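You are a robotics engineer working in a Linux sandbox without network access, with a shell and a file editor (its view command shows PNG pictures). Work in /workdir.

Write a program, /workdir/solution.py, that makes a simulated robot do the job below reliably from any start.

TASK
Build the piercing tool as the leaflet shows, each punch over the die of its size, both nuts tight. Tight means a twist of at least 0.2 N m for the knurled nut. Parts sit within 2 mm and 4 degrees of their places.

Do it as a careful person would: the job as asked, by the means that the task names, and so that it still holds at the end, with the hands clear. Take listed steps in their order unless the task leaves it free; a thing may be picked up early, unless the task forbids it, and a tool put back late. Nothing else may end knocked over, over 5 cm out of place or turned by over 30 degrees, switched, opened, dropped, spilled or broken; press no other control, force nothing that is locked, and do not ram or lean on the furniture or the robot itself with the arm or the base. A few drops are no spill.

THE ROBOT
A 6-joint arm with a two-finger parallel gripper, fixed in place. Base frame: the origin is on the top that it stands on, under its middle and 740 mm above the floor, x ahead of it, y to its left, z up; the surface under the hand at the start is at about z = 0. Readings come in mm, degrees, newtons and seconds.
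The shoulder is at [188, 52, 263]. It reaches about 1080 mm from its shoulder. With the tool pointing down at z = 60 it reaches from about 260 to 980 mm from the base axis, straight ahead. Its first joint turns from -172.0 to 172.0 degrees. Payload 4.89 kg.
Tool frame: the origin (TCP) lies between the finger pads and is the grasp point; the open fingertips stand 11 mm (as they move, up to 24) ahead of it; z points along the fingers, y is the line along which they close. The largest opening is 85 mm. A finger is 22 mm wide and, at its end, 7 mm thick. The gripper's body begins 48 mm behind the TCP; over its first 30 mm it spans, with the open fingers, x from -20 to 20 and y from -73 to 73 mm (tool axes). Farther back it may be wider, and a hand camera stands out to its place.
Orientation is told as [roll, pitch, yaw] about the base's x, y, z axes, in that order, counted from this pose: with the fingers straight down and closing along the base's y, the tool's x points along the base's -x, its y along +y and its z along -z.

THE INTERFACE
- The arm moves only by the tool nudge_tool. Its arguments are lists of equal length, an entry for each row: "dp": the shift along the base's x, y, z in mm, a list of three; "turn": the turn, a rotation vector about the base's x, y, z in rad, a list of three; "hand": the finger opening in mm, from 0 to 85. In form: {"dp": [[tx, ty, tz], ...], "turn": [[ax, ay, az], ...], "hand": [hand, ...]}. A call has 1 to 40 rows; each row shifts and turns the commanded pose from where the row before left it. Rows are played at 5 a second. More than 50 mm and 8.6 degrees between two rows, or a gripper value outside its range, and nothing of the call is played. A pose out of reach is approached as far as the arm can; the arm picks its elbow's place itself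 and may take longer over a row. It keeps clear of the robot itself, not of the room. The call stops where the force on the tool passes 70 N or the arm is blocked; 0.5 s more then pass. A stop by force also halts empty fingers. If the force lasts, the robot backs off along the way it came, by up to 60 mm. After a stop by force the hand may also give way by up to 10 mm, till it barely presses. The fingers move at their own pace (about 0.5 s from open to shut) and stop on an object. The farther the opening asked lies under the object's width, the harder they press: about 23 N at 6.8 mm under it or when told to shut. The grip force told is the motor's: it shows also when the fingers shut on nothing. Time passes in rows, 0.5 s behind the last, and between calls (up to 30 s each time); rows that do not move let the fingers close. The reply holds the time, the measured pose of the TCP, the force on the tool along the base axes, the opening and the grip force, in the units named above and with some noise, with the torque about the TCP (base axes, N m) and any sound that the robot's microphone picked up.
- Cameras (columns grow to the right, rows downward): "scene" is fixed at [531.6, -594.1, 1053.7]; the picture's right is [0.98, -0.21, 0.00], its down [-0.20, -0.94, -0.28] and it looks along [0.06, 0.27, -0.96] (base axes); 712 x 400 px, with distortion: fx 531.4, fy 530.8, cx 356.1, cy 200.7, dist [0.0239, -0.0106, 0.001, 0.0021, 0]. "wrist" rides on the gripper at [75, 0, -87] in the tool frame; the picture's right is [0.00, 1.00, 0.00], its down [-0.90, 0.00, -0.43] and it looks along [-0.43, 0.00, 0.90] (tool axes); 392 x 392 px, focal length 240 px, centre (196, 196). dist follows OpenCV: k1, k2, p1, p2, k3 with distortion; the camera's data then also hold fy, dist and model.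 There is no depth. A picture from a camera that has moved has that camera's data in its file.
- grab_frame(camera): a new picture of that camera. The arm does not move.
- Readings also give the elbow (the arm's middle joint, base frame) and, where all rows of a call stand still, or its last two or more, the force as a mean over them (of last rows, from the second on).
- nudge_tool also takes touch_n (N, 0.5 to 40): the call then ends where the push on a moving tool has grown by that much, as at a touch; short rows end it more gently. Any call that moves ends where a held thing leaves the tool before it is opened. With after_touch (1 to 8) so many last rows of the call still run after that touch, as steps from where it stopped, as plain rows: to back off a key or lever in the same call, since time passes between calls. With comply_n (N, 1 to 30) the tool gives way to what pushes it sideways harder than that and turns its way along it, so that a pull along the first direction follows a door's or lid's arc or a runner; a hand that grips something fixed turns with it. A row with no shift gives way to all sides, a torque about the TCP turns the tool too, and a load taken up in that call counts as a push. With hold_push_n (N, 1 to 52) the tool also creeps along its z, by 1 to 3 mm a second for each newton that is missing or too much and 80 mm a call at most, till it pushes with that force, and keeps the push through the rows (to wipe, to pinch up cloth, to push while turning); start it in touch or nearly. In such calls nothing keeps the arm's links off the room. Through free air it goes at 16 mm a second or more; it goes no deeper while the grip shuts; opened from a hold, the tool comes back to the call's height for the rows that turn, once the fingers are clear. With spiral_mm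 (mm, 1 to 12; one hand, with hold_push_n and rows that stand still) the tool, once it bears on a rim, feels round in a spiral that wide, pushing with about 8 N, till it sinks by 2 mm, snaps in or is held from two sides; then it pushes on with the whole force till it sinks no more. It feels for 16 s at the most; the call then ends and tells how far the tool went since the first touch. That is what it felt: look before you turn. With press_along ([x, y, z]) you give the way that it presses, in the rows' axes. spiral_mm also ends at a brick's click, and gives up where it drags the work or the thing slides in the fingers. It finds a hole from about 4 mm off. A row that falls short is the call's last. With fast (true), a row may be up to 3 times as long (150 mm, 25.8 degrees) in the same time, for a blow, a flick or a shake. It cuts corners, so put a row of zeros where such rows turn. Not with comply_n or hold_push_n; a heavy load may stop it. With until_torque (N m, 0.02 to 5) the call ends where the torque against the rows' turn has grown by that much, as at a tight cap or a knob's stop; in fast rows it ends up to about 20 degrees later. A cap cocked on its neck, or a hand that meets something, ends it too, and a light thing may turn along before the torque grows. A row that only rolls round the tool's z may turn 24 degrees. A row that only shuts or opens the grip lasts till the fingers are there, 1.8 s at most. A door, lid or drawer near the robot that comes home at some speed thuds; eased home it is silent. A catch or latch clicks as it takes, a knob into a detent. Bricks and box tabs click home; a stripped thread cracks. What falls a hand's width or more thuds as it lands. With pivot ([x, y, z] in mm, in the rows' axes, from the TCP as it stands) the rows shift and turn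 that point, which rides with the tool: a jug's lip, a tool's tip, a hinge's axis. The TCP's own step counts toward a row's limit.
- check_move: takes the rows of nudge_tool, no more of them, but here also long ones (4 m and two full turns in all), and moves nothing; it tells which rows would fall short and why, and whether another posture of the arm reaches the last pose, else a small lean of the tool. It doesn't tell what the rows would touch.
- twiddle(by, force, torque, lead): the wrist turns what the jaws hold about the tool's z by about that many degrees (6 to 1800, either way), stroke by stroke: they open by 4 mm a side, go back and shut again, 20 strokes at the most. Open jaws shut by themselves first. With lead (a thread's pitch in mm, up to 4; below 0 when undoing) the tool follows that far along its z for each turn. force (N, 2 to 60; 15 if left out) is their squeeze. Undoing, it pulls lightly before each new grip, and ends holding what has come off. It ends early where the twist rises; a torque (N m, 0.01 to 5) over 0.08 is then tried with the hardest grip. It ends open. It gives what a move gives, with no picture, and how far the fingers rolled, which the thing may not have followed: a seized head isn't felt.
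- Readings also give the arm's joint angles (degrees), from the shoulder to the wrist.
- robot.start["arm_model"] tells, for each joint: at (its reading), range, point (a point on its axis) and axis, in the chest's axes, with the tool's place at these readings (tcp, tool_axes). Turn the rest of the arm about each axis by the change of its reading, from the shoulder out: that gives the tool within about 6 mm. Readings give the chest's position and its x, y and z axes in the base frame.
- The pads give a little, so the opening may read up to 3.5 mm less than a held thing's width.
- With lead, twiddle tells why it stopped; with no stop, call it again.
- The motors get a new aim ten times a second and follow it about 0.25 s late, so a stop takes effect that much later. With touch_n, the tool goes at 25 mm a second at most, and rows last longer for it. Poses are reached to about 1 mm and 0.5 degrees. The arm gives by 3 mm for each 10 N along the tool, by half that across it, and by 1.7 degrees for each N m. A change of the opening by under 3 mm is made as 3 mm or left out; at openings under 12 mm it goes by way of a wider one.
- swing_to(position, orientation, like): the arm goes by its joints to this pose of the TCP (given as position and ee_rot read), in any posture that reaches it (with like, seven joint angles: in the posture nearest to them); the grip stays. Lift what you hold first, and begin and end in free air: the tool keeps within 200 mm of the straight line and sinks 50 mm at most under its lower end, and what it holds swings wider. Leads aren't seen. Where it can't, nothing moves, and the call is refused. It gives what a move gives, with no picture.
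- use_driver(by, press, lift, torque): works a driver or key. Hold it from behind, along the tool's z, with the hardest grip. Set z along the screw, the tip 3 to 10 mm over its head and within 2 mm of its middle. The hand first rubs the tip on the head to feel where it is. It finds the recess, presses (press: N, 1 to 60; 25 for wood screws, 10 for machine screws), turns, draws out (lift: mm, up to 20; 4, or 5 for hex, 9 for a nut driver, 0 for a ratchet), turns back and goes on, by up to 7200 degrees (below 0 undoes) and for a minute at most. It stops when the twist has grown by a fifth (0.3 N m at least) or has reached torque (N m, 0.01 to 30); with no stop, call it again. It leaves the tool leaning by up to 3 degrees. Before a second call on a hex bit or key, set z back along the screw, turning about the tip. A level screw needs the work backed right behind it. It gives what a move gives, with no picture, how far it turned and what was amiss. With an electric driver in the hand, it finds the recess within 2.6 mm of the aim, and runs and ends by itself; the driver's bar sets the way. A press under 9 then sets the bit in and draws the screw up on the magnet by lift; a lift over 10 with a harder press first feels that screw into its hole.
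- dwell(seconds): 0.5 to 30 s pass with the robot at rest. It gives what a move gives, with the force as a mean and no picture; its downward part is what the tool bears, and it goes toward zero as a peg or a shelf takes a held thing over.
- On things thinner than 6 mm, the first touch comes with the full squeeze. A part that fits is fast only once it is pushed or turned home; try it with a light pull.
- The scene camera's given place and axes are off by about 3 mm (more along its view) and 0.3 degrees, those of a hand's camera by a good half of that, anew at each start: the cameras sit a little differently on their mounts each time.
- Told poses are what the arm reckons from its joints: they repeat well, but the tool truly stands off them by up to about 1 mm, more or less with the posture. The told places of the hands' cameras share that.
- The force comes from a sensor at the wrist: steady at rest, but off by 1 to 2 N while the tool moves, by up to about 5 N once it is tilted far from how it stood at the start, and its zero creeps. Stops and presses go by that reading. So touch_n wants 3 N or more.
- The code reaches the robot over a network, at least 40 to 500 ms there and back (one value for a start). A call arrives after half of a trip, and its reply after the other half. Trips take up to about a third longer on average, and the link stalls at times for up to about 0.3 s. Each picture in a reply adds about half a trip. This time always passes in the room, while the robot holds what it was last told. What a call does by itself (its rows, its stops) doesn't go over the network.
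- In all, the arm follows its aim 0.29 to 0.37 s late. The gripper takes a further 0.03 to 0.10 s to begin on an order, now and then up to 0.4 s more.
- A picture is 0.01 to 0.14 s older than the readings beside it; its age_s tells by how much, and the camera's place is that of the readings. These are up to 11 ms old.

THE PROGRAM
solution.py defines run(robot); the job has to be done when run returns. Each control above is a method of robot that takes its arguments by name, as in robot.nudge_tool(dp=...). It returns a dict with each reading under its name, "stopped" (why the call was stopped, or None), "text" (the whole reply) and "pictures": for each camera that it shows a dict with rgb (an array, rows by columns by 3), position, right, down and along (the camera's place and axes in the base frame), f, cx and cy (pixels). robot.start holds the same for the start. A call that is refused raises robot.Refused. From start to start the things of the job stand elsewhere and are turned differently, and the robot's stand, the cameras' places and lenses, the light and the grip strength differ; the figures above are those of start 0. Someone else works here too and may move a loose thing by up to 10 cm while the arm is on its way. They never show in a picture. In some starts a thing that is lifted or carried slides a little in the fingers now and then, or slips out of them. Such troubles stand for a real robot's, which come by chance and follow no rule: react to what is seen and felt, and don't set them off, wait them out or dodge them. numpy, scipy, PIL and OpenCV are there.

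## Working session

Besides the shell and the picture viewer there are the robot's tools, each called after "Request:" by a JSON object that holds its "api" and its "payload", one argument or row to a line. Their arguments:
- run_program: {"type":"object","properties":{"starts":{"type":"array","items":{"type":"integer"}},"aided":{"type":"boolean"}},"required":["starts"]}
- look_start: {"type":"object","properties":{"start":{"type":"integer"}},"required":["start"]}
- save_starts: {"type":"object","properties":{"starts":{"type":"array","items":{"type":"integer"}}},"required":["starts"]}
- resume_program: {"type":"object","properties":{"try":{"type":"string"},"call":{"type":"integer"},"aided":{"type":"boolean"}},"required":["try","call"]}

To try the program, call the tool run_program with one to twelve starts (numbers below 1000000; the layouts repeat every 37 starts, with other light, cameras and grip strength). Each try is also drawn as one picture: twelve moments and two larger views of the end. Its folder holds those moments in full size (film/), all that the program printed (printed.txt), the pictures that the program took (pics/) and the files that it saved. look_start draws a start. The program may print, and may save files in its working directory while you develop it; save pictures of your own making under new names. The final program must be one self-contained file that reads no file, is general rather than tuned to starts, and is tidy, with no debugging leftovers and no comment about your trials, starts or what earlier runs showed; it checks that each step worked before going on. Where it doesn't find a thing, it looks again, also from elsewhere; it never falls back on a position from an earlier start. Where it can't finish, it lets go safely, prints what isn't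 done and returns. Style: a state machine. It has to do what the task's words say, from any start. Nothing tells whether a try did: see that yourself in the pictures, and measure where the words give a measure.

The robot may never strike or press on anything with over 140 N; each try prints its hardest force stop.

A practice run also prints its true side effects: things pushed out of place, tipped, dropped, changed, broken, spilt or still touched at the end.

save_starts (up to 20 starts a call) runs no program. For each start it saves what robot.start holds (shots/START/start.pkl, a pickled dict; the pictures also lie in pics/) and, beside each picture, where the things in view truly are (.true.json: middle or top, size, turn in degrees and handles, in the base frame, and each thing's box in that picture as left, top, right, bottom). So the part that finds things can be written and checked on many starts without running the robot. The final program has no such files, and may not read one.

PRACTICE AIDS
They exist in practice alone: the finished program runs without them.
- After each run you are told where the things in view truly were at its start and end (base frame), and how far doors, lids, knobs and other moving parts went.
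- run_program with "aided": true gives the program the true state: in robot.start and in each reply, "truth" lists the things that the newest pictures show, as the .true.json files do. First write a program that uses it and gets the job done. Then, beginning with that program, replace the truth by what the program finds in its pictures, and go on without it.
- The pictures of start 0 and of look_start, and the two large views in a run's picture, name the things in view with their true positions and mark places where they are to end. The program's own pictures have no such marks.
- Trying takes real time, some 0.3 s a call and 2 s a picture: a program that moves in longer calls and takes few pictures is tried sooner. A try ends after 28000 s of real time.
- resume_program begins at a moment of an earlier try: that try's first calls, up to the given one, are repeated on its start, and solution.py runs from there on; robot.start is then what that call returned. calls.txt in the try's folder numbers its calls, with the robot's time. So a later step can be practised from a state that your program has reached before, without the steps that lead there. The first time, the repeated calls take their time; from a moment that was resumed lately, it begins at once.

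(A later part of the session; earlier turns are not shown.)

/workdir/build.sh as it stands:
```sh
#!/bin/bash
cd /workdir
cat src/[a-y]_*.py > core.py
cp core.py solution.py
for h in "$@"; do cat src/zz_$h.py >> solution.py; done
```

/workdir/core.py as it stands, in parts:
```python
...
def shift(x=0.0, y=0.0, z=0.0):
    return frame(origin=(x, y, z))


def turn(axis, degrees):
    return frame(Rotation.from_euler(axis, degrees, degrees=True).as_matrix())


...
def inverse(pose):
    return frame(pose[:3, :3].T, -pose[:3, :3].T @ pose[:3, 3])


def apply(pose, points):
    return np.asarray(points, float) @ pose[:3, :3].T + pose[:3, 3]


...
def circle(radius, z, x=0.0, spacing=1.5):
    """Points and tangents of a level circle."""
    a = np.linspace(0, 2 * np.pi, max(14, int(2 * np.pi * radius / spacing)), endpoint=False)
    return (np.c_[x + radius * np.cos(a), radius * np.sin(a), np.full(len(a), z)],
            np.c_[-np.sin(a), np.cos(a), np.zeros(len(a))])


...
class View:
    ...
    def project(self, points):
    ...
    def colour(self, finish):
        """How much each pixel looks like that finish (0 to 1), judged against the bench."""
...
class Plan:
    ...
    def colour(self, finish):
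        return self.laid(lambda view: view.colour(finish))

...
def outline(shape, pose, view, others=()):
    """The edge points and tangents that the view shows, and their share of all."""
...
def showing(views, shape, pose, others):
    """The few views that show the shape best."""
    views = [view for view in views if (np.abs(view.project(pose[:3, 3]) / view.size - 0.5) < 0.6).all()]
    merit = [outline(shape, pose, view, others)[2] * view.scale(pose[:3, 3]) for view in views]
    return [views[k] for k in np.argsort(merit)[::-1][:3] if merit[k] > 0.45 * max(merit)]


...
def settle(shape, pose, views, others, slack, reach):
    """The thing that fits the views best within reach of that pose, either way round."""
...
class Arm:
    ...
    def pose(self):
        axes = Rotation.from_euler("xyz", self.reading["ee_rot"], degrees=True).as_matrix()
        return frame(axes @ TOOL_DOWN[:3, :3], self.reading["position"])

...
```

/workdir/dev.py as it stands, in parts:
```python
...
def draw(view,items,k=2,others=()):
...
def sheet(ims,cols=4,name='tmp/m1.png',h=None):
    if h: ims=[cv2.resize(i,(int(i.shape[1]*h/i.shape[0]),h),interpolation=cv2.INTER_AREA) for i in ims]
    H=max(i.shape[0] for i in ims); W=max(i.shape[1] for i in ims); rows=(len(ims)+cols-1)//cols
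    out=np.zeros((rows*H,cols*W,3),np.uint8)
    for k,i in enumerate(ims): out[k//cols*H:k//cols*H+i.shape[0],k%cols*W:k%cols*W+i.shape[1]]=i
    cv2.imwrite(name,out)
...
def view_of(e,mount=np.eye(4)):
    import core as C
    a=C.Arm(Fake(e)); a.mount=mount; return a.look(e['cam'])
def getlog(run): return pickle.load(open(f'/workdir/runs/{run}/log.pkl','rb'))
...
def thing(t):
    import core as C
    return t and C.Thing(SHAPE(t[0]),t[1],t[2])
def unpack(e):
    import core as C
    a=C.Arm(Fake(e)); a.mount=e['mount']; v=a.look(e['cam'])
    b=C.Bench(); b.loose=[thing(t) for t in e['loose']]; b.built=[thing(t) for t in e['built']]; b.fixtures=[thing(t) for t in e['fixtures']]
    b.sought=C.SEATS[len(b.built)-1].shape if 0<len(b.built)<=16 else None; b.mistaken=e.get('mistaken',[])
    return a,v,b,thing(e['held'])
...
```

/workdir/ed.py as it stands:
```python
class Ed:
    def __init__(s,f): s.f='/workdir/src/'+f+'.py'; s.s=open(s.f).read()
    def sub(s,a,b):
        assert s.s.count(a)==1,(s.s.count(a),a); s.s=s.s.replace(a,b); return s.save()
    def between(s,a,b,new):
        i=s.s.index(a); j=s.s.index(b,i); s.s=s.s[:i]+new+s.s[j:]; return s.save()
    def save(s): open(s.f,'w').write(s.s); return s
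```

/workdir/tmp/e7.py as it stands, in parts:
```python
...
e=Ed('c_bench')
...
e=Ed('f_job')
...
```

View /workdir/tmp/m1.png

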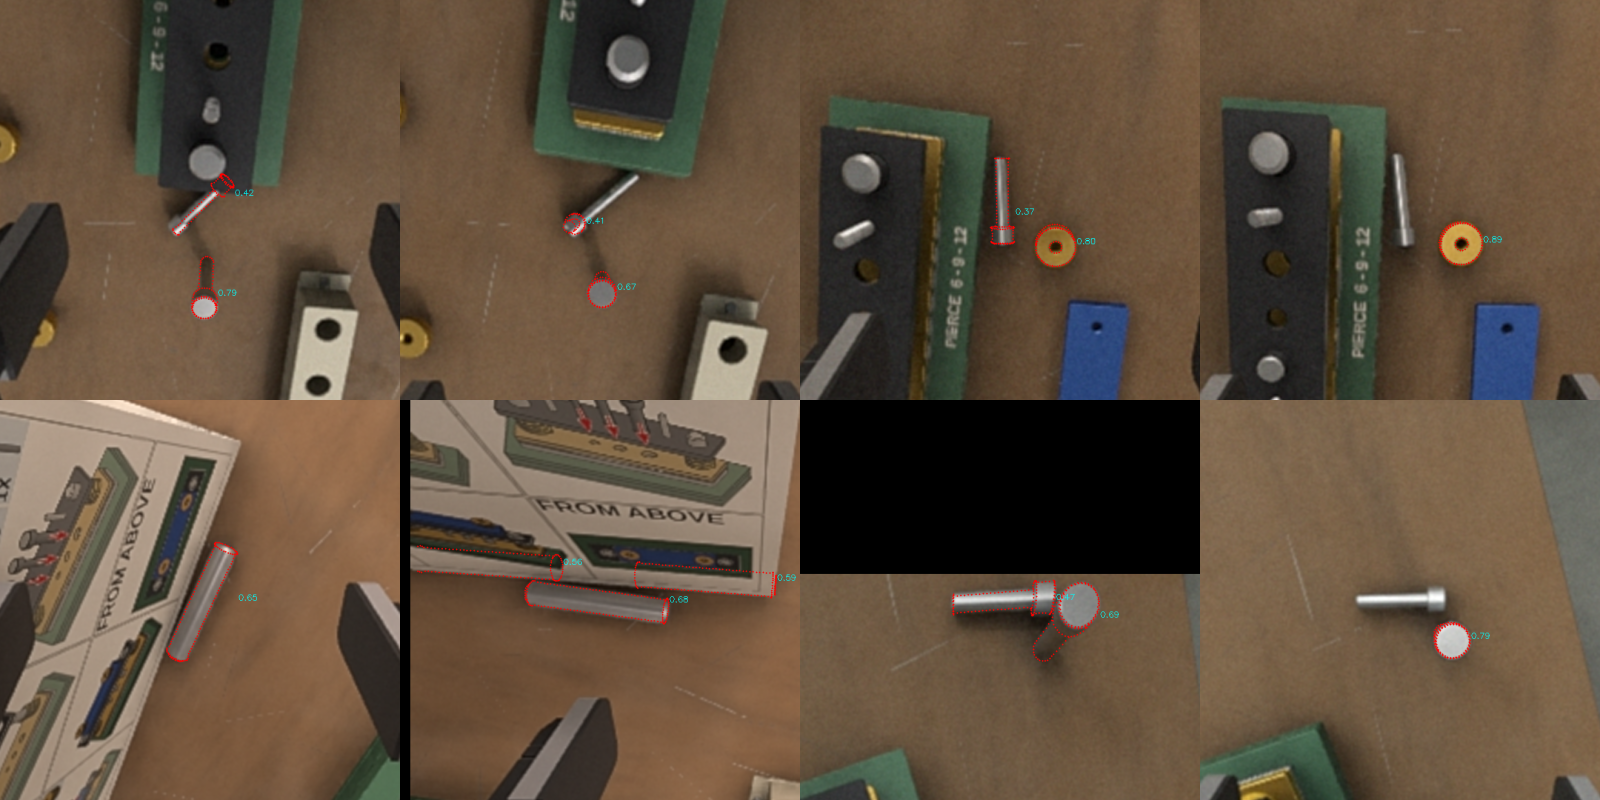

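```bash
cd /workdir && cat t_lying2.py | head -60; ./py - <<'E'
from dev import *; import core as C, glob
np.set_printoptions(precision=1,suppress=True,linewidth=200)
for r in sorted(glob.glob('runs/042_*')+glob.glob('runs/037_*')):
    if not os.path.exists(r+'/log.pkl'): continue
    L=getlog(r[5:]); e=L[-1]; lf=thing(e['fixtures'][0])
    T=[t for e in L for t in e['truth'] or [] if 'leaflet' in t['name']][0]
    mid=C.apply(lf.pose,(0,96,0)); d=C.apply(C.inverse(lf.pose),T['centre'])
    print(r[5:],round(lf.score,2),d,round(np.degrees(np.arctan2(lf.pose[1,0],lf.pose[0,0]))-T['yaw'],1))
E
```

```text
from dev import *
from core import *
import time
np.set_printoptions(precision=1,suppress=True,linewidth=200)
ims=[]
for run,name in (('014_start0','large die bush'),('014_start20','large punch')):
    k=0
    for e in getlog(run):
        T=[t for t in e['truth'] or [] if t['name']==name and t['tilt']>60 and t['centre'][2]<20]
        if T and e['cam']=='wrist':
            a,v,b,h=unpack(e); c=np.array(T[0]['centre']); sh=SHAPE(name)
            if v.sees(c[None])[0] and k<6:
                k+=1; t0=time.time()
                b.loose=[t for t in b.loose if t.shape is not sh]
                b.update([v],c+(10,10,0),100,sh)
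                cs=b.candidates(sh)
                print(run,e['n'],e['tag'],T[0]['centre'],T[0]['tilt'],T[0]['yaw'],round(v.scale(c),2),[(x.middle,round(angle(x.pose[:3,2],UP)),round(x.score,2)) for x in cs],round(time.time()-t0,1))
                ims.append(crop(draw(v,[(x.shape,x.pose) for x in b.loose],3),3,v.project(c),50))
sheet(ims,6)Traceback (most recent call last):
  File "<stdin>", line 6, in <module>
IndexError: list index out of range
```

```bash
cd /workdir && ./py - <<'E'
from dev import *; import core as C, glob
np.set_printoptions(precision=1,suppress=True,linewidth=200)
for r in sorted(glob.glob('runs/042_*')):
    if not os.path.exists(r+'/log.pkl'): continue
    L=getlog(r[5:]); e=L[-1]; lf=thing(e['fixtures'][0])
    print(r[5:],round(lf.score,2),C.apply(lf.pose,(0,96,0))[:2],round(np.degrees(np.arctan2(lf.pose[1,0],lf.pose[0,0])),1))
L=getlog('042_start139'); ims=[]
for e in L:
    if e['n'] in (146,153,175,201):
        a,v,b,h=unpack(e); ims.append(draw(v,[(C.LEAFLET,b.fixtures[0].pose)],2))
sheet(ims,2)
E
```

```text
042_start125 0.77 [507.7  61.2] 1.9
042_start126 0.72 [636.7   6.4] -5.1
042_start127 0.67 [550.7 -17.1] -2.9
042_start129 0.69 [540.7 -28.3] -0.6
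042_start131 0.61 [531.2 -42.1] 5.9
042_start135 0.77 [481.9  92.1] -2.7
042_start137 0.68 [464.1 -14.6] 3.4
042_start139 0.71 [475.9  -8.1] 4.3
042_start143 0.81 [  43.4 -445.9] 91.3
042_start146 0.76 [  42.1 -476.6] 91.4
042_start147 0.82 [418.  278.1] -143.0
```

View /workdir/tmp/m1.png

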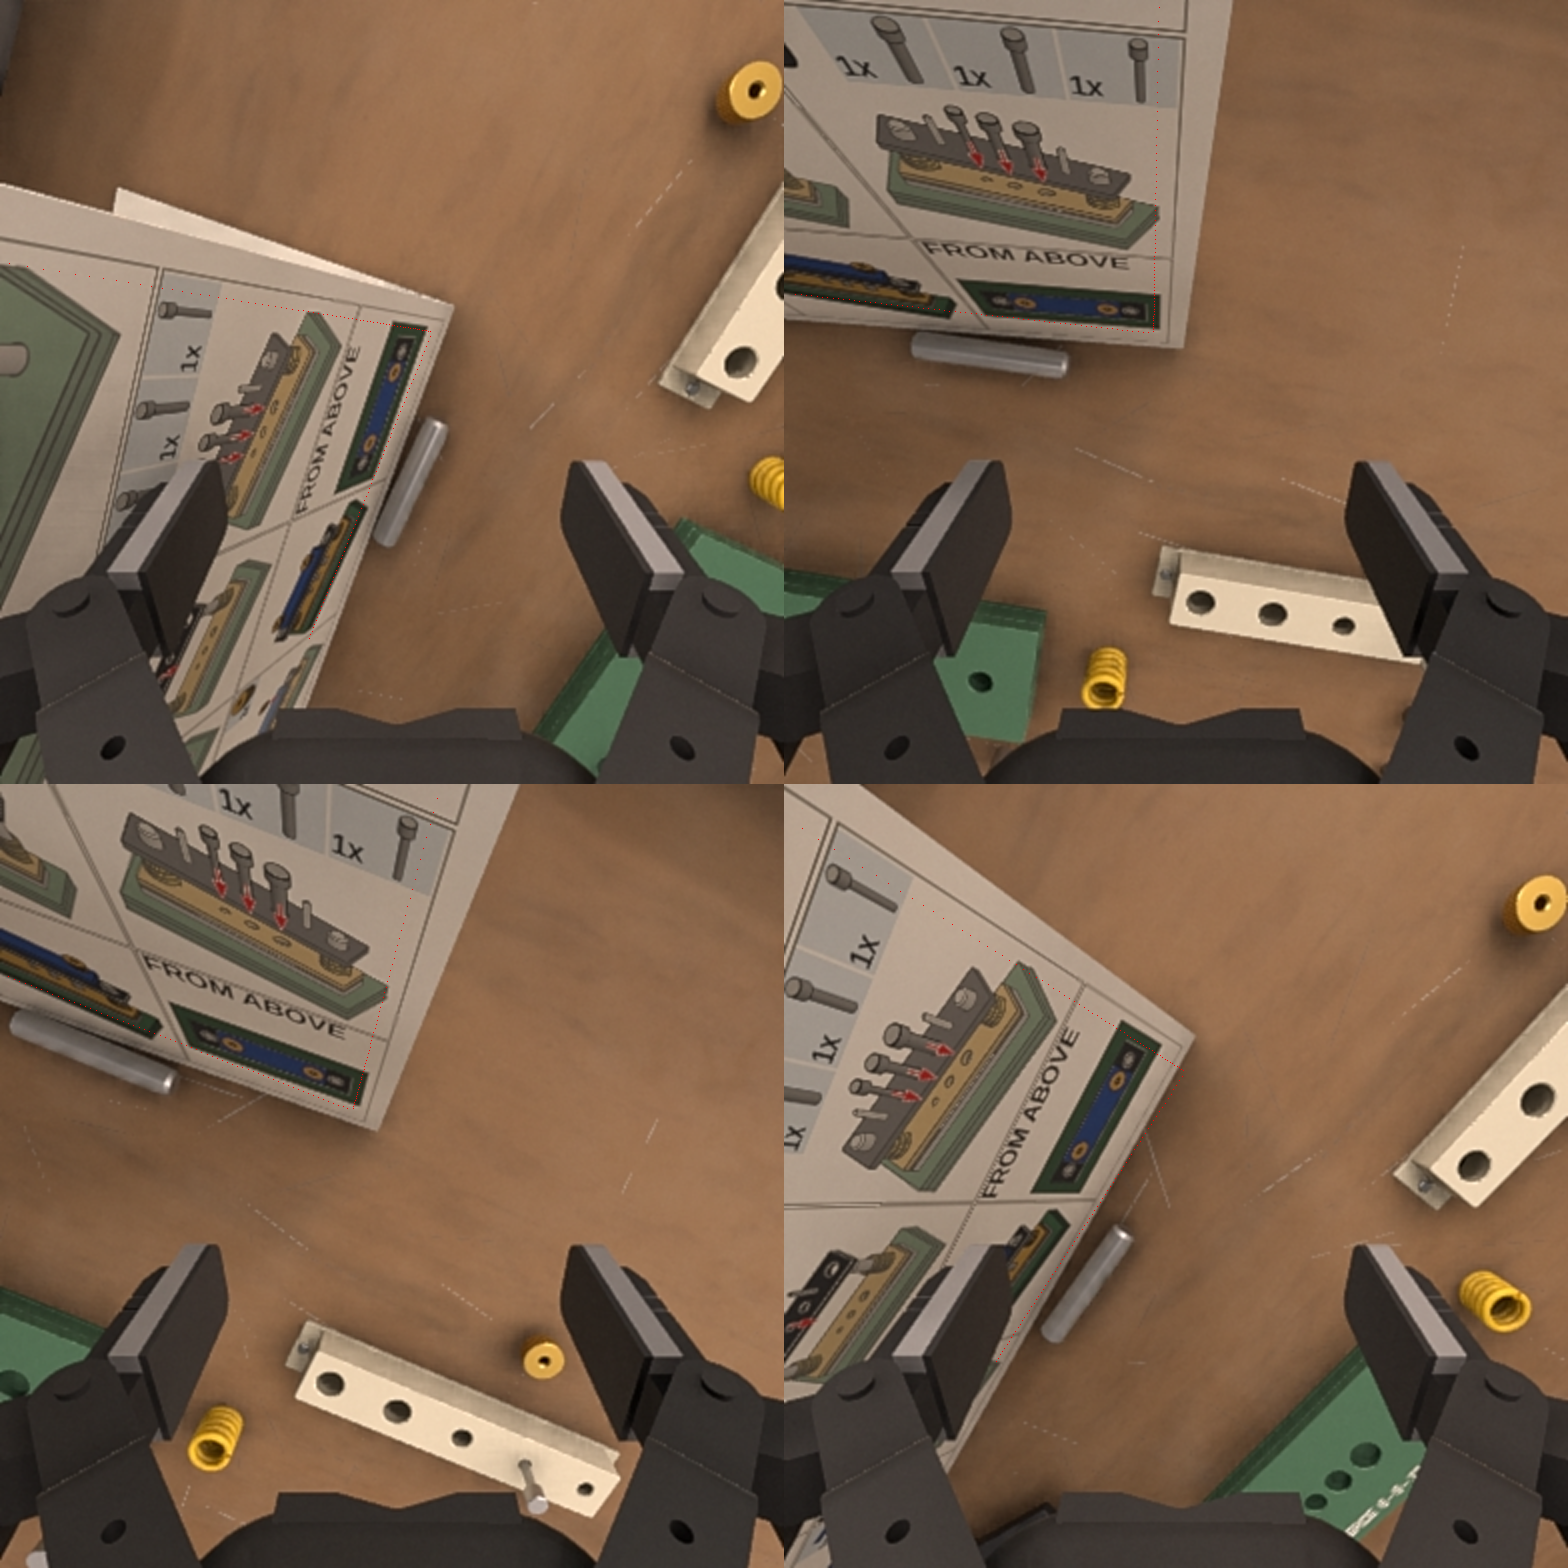

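```bash
cd /workdir && python3 - <<'E'
from ed import Ed
Ed('a_head').sub('import re\n','import copy\nimport re\n')
Ed('b_vision').sub('''    def sample(self, image, uv,''','''    def silhouette(self):
        """The view with no edges but those between the bench and what stands on it."""
        view, mask = copy.copy(self), cv2.GaussianBlur(cv2.medianBlur(self.colour("print"), 5), (0, 0), 1)
        view.gx, view.gy = (cv2.Scharr(np.dstack([mask] * 3), cv2.CV_32F, *order) for order in ((1, 0), (0, 1)))
        return view

    def sample(self, image, uv,''')
E
./build.sh dev; cat > t_lf6.py <<'E'
from dev import *; import core as C, time
np.set_printoptions(precision=1,suppress=True,linewidth=200)
TR={'039':{93:(553,-35,10),95:(584,-2,8),96:(510,55,9),97:(524,-32,6),99:(518,4,1),101:(533,-20,2),103:(513,7,3),104:(20,-610,90),105:(544,43,8),107:(635,-7,0),108:(480,-54,13)},
'040':{111:(648,-10,-1),112:(463,97,9),113:(3,-512,95),114:(21,-452,95),115:(542,-20,0),117:(626,8,-2),118:(569,32,6),119:(525,7,11),120:(515,2,3),121:(584,-31,-9),122:(479,-26,21),123:(0,-524,97)},
'042':{125:(507,61,2),126:(635,6,-5),127:(549,-13,-4),129:(543,-28,0),131:(530,-45,6),135:(482,93,-3),137:(483,-13,2),143:(43,-447,91),146:(43,-478,92),147:(417,276,-143),139:(483,-17,4)}}
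def err(pose,t):
    T=C.shift(t[0],t[1])@C.turn('z',t[2]); d=C.inverse(T)@pose@C.shift(0,96)
    return np.array([d[0,3],d[1,3],np.degrees(np.arctan2(d[1,0],d[0,0]))])
if __name__=='__main__':
  for b,d in TR.items():
    for s,t in d.items():
        L=getlog(f'{b}_start{s}'); lf=thing(L[-1]['fixtures'][0]); m=L[-1]['mount']
        V1=[view_of(e).silhouette() for e in L if e['tag'] in('find_bolster','find_leaflet') and e['cam']=='wrist']
        V2=[view_of(e,m).silhouette() for e in L if e['tag'] in('calibrate','survey')]
        a=C.settle(C.LEAFLET,lf.pose,V1,(),C.LEVEL,25)
        c=C.settle(C.LEAFLET,a.pose,V2,(),C.LEVEL,12)
        print(s,err(lf.pose,t),round(lf.score,2),'|',err(a.pose,t),round(a.score,2),'|',err(c.pose,t),round(c.score,2))
E
./py t_lf6.py
```

```text
93 [4.3 1.  0.5] 0.6 | [ 2.6 -0.2 -0.3] 0.58 | [ 9.5 -0.3 -0.2] 0.62
95 [0.6 0.2 0.2] 0.79 | [ 0.2 -0.4  0.2] 0.76 | [ 0.9 -1.4  0.4] 0.77
96 [ 0.8 -1.3  0.6] 0.62 | [ 0.8 -2.6  0.5] 0.59 | [-1.6 -1.7  0.4] 0.84
97 [-2.3 -2.2 -0.3] 0.69 | [-2.7 -2.7 -0.3] 0.63 | [-0.6 -0.8 -0.2] 0.68
99 [ 1.4 -4.1  0.1] 0.66 | [ 1.2 -5.   0. ] 0.64 | [-0.1 -1.8 -0. ] 0.81
101 [1.2 0.1 0.3] 0.79 | [ 0.7 -0.5  0.2] 0.77 | [ 1.  -0.9  0.3] 0.82
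103 [3.4 7.6 0.2] 0.7 | [-1.1 -0.6  0.1] 0.64 | [ 0.9 -1.2 -0. ] 0.74
104 [ 0.8 -1.3  0.4] 0.69 | [ 0.6 -2.   0.3] 0.72 | [-0.5 -0.8  0.2] 0.78
105 [-2.4 -2.   0. ] 0.6 | [-4.  -2.9 -0.3] 0.62 | [-0.2 -1.3 -0.4] 0.83
107 [ 0.2 -1.4  0.1] 0.74 | [ 0.1 -2.1  0.2] 0.67 | [ 0.2 -2.1  0.3] 0.94
108 [-2.9  7.2 -1.4] 0.74 | [-2.9  6.3 -1.5] 0.69 | [-0.3 -1.   0. ] 0.78
111 [-1.4  0.   0.4] 0.75 | [-1.8 -0.3  0.3] 0.72 | [-0.8  0.   0.4] 0.92
112 [-17.1   4.6   0.2] 0.71 | [-16.7   3.9   0. ] 0.64 | [-1.4 -0.4  0.2] 0.9
113 [-0.7 -0.3  0.4] 0.86 | [-0.7 -1.5  0.4] 0.86 | [-0.6 -0.9  0.4] 0.94
114 [ 1.9 -3.2  0.7] 0.78 | [ 1.8 -3.7  0.8] 0.72 | [-0.2 -2.5  0.8] 0.8
115 [1.1 1.1 0.1] 0.73 | [ 0.4  0.8 -0. ] 0.67 | [-0.7  0.5 -0.1] 0.87
117 [-0.6 -1.4  0.5] 0.75 | [-1.  -2.2  0.4] 0.68 | [-0.1 -0.9  0.5] 0.94
118 [ 0.2 -1.3  0.2] 0.71 | [-0.1 -1.5  0.1] 0.65 | [ 0.2 -0.7  0.1] 0.91
119 [0.6 2.  0.2] 0.79 | [0.2 1.4 0.1] 0.74 | [-0.2 -1.1  0.2] 0.89
120 [-0.1 -0.6 -0.4] 0.67 | [-0.1 -1.  -0.4] 0.66 | [ 0.6 -0.2 -0.4] 0.82
121 [-0.7  1.2 -0.3] 0.74 | [-0.9  0.8 -0.4] 0.68 | [-0.4 -0.7 -0.5] 0.71
122 [ 2.  10.8 -3. ] 0.74 | [ 2.3 10.3 -3. ] 0.65 | [-0.8 -0.5 -0.5] 0.86
123 [ 1.2 -1.8  0.2] 0.78 | [ 1.  -2.4  0.2] 0.79 | [-1.3 -1.3  0.2] 0.93
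125 [ 0.7  0.1 -0.1] 0.77 | [ 0.7 -0.6 -0.2] 0.76 | [ 0.4 -0.9 -0.3] 0.91
126 [ 1.6  0.5 -0.1] 0.72 | [ 1.1  0.1 -0.1] 0.64 | [0.2 0.1 0.1] 0.9
127 [ 2.  -4.   1.1] 0.67 | [ 1.8 -4.7  1.1] 0.62 | [-0.4 -3.2  1.2] 0.73
129 [-2.3 -0.3 -0.6] 0.69 | [-2.4 -1.4 -0.6] 0.64 | [-0.5 -0.8 -0.5] 0.82
131 [ 1.5  2.8 -0.1] 0.61 | [-0.   1.5 -0.5] 0.66 | [ 0.6  0.  -0.4] 0.76
135 [-0.  -0.9  0.3] 0.77 | [-0.9 -1.4  0.2] 0.72 | [ 0.2 -0.2  0.2] 0.92
137 [-18.9  -0.9   1.4] 0.68 | [-19.2  -0.8   1.2] 0.63 | [-13.  -10.7   2.8] 0.91
143 [ 1.1 -0.4  0.3] 0.81 | [ 0.8 -1.   0.2] 0.75 | [-0.5 -0.8  0.1] 0.77
146 [ 1.4  0.8 -0.6] 0.76 | [ 1.1 -0.  -0.6] 0.68 | [ 0.3  0.3 -0.6] 0.89
147 [-2.  -1.1  0. ] 0.82 | [-2.2 -1.5  0. ] 0.75 | [-0.9 -0.6 -0.1] 0.94
139 [-6.5  9.4  0.3] 0.71 | [-6.5  8.9  0.2] 0.7 | [ 8.3 -4.9  2.3] 0.94
```

```bash
cd /workdir && cat > t_lf7.py <<'E'
from t_lf6 import *
ims=[]
for b,s in (('042',137),('042',139),('039',93)):
    L=getlog(f'{b}_start{s}'); lf=thing(L[-1]['fixtures'][0]); m=L[-1]['mount']; t=TR[b][s]
    T=C.shift(t[0],t[1])@C.turn('z',t[2])@C.shift(0,-96)
    V=[view_of(e,m) for e in L if e['tag'] in('find_leaflet','calibrate','survey')]
    S=[v.silhouette() for v in V]
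    c=C.settle(C.LEAFLET,lf.pose,S[1:],(),C.LEVEL,12)
    sh=C.showing(S[1:],C.LEAFLET,lf.pose,())
    for v in [S[0]]+sh:
        im=cv2.resize(v.rgb[...,::-1].astype(np.uint8),None,fx=1,fy=1)
        for pose,col in ((T,(0,255,0)),(c.pose,(0,0,255))):
            P,_,_=C.outline(C.LEAFLET,pose,v)
            for u in v.project(C.apply(pose,P)): cv2.circle(im,(int(u[0]),int(u[1])),0,col,-1)
        ims.append(im)
    ims+=[np.zeros((392,392,3),np.uint8)]*(3-len(sh))
sheet(ims,4)
E
./py t_lf7.py
```

```text
(no output)
```

View /workdir/tmp/m1.png

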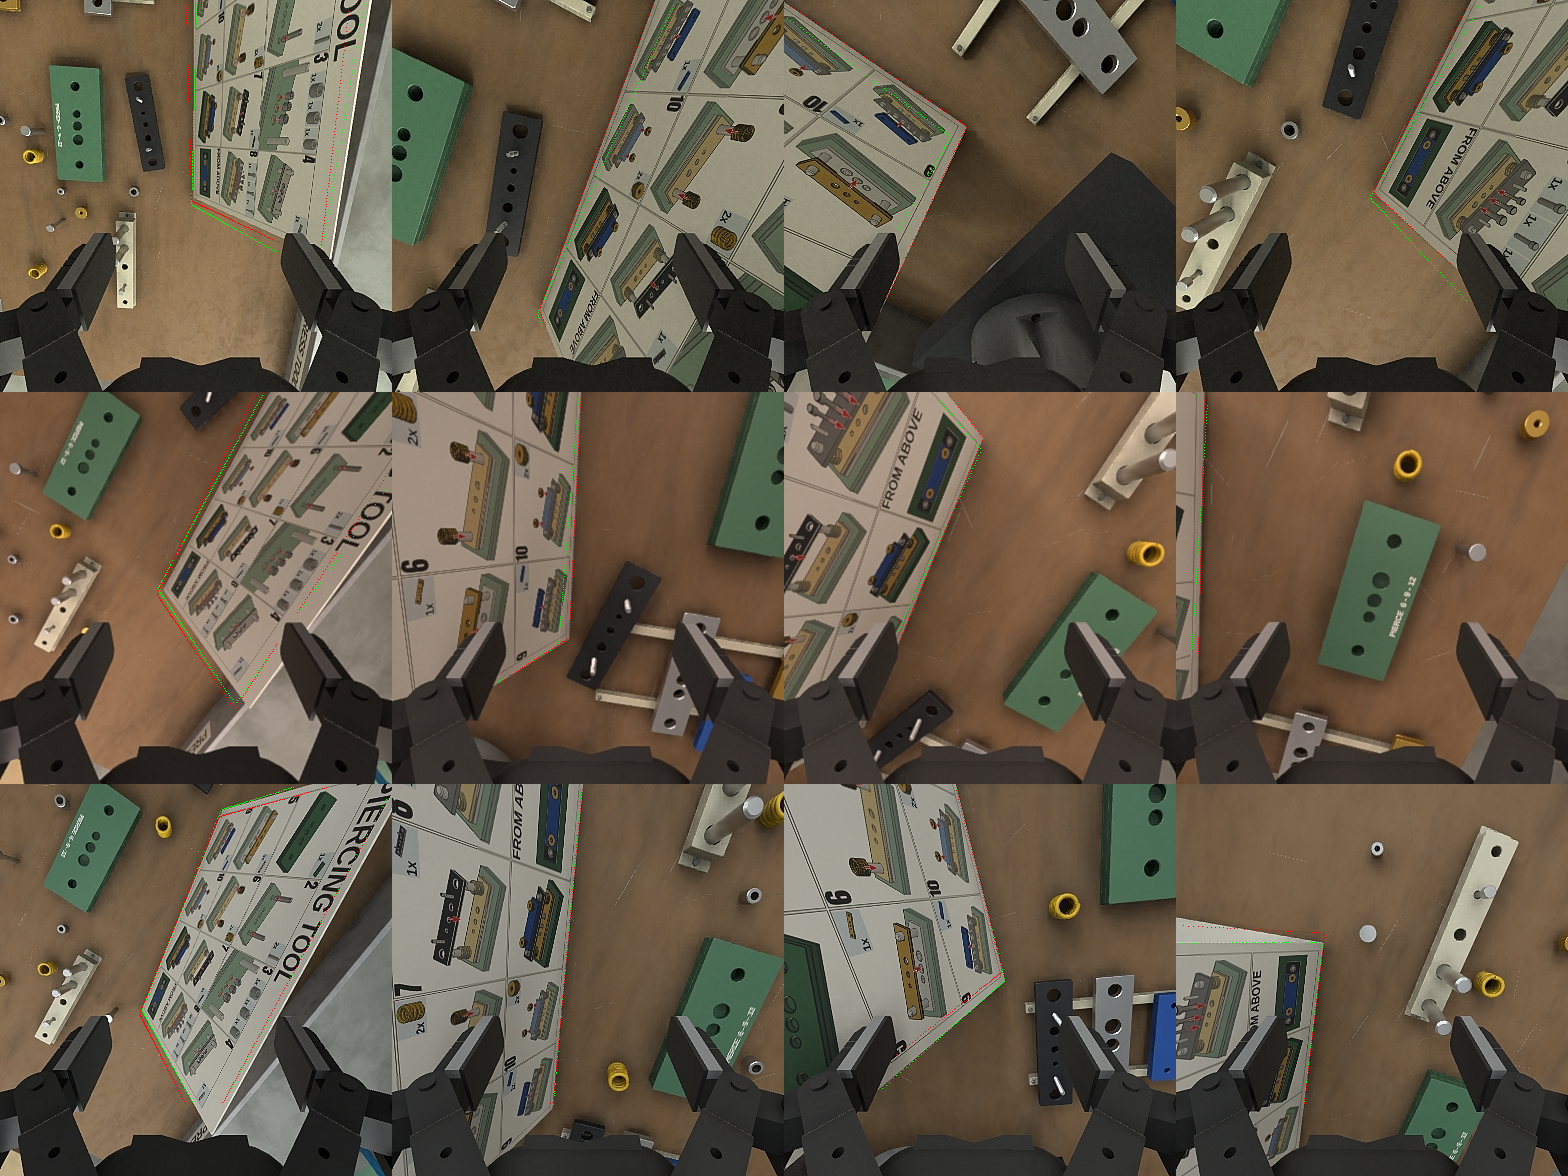

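```bash
cd /workdir && ls && wc -l src/*.py && cat build.sh
```

```text
base_dev.py
build.sh
core.py
dev.py
ed.py
mkres.py
pics
py
runs
shots
solution.py
src
start0
t_bars.py
t_cal.py
t_checks.py
t_dbg.py
t_drag.py
t_drops.py
t_fill.py
t_fix.py
t_flip.py
t_flip2.py
t_flip3.py
t_flip4.py
t_g.py
t_held.py
t_ih.py
t_ih2.py
t_inhand.py
t_ins.py
t_l3.py
t_l4.py
t_l5.py
t_leaf.py
t_leaf2.py
t_lf.py
t_lf2.py
t_lf3.py
t_lf4.py
t_lf5.py
t_lf6.py
t_lf7.py
t_look.py
t_ly.py
t_ly2.py
t_lying.py
t_lying2.py
t_miss.py
t_n103.py
t_nut.py
t_nut2.py
t_nuts.py
t_pecks.py
t_plan.py
t_pp.py
t_pp2.py
t_r.py
t_reg.py
t_reg2.py
t_show.py
t_slides.py
t_slips.py
t_st.py
t_stray.py
t_sweep.py
t_tight.py
t_tune.py
t_why.py
tmp
tr.sh
   347 src/a_head.py
   333 src/b_vision.py
   272 src/c_bench.py
   304 src/d_arm.py
   197 src/e_grips.py
   513 src/f_job.py
    77 src/zz_dev.py
    35 src/zz_drop.py
    25 src/zz_far.py
    84 src/zz_mech.py
    29 src/zz_probe.py
     7 src/zz_quick.py
    27 src/zz_resume.py
    56 src/zz_survey.py
  2306 total
#!/bin/bash
cd /workdir
cat src/[a-y]_*.py > core.py
cp core.py solution.py
for h in "$@"; do cat src/zz_$h.py >> solution.py; done
```

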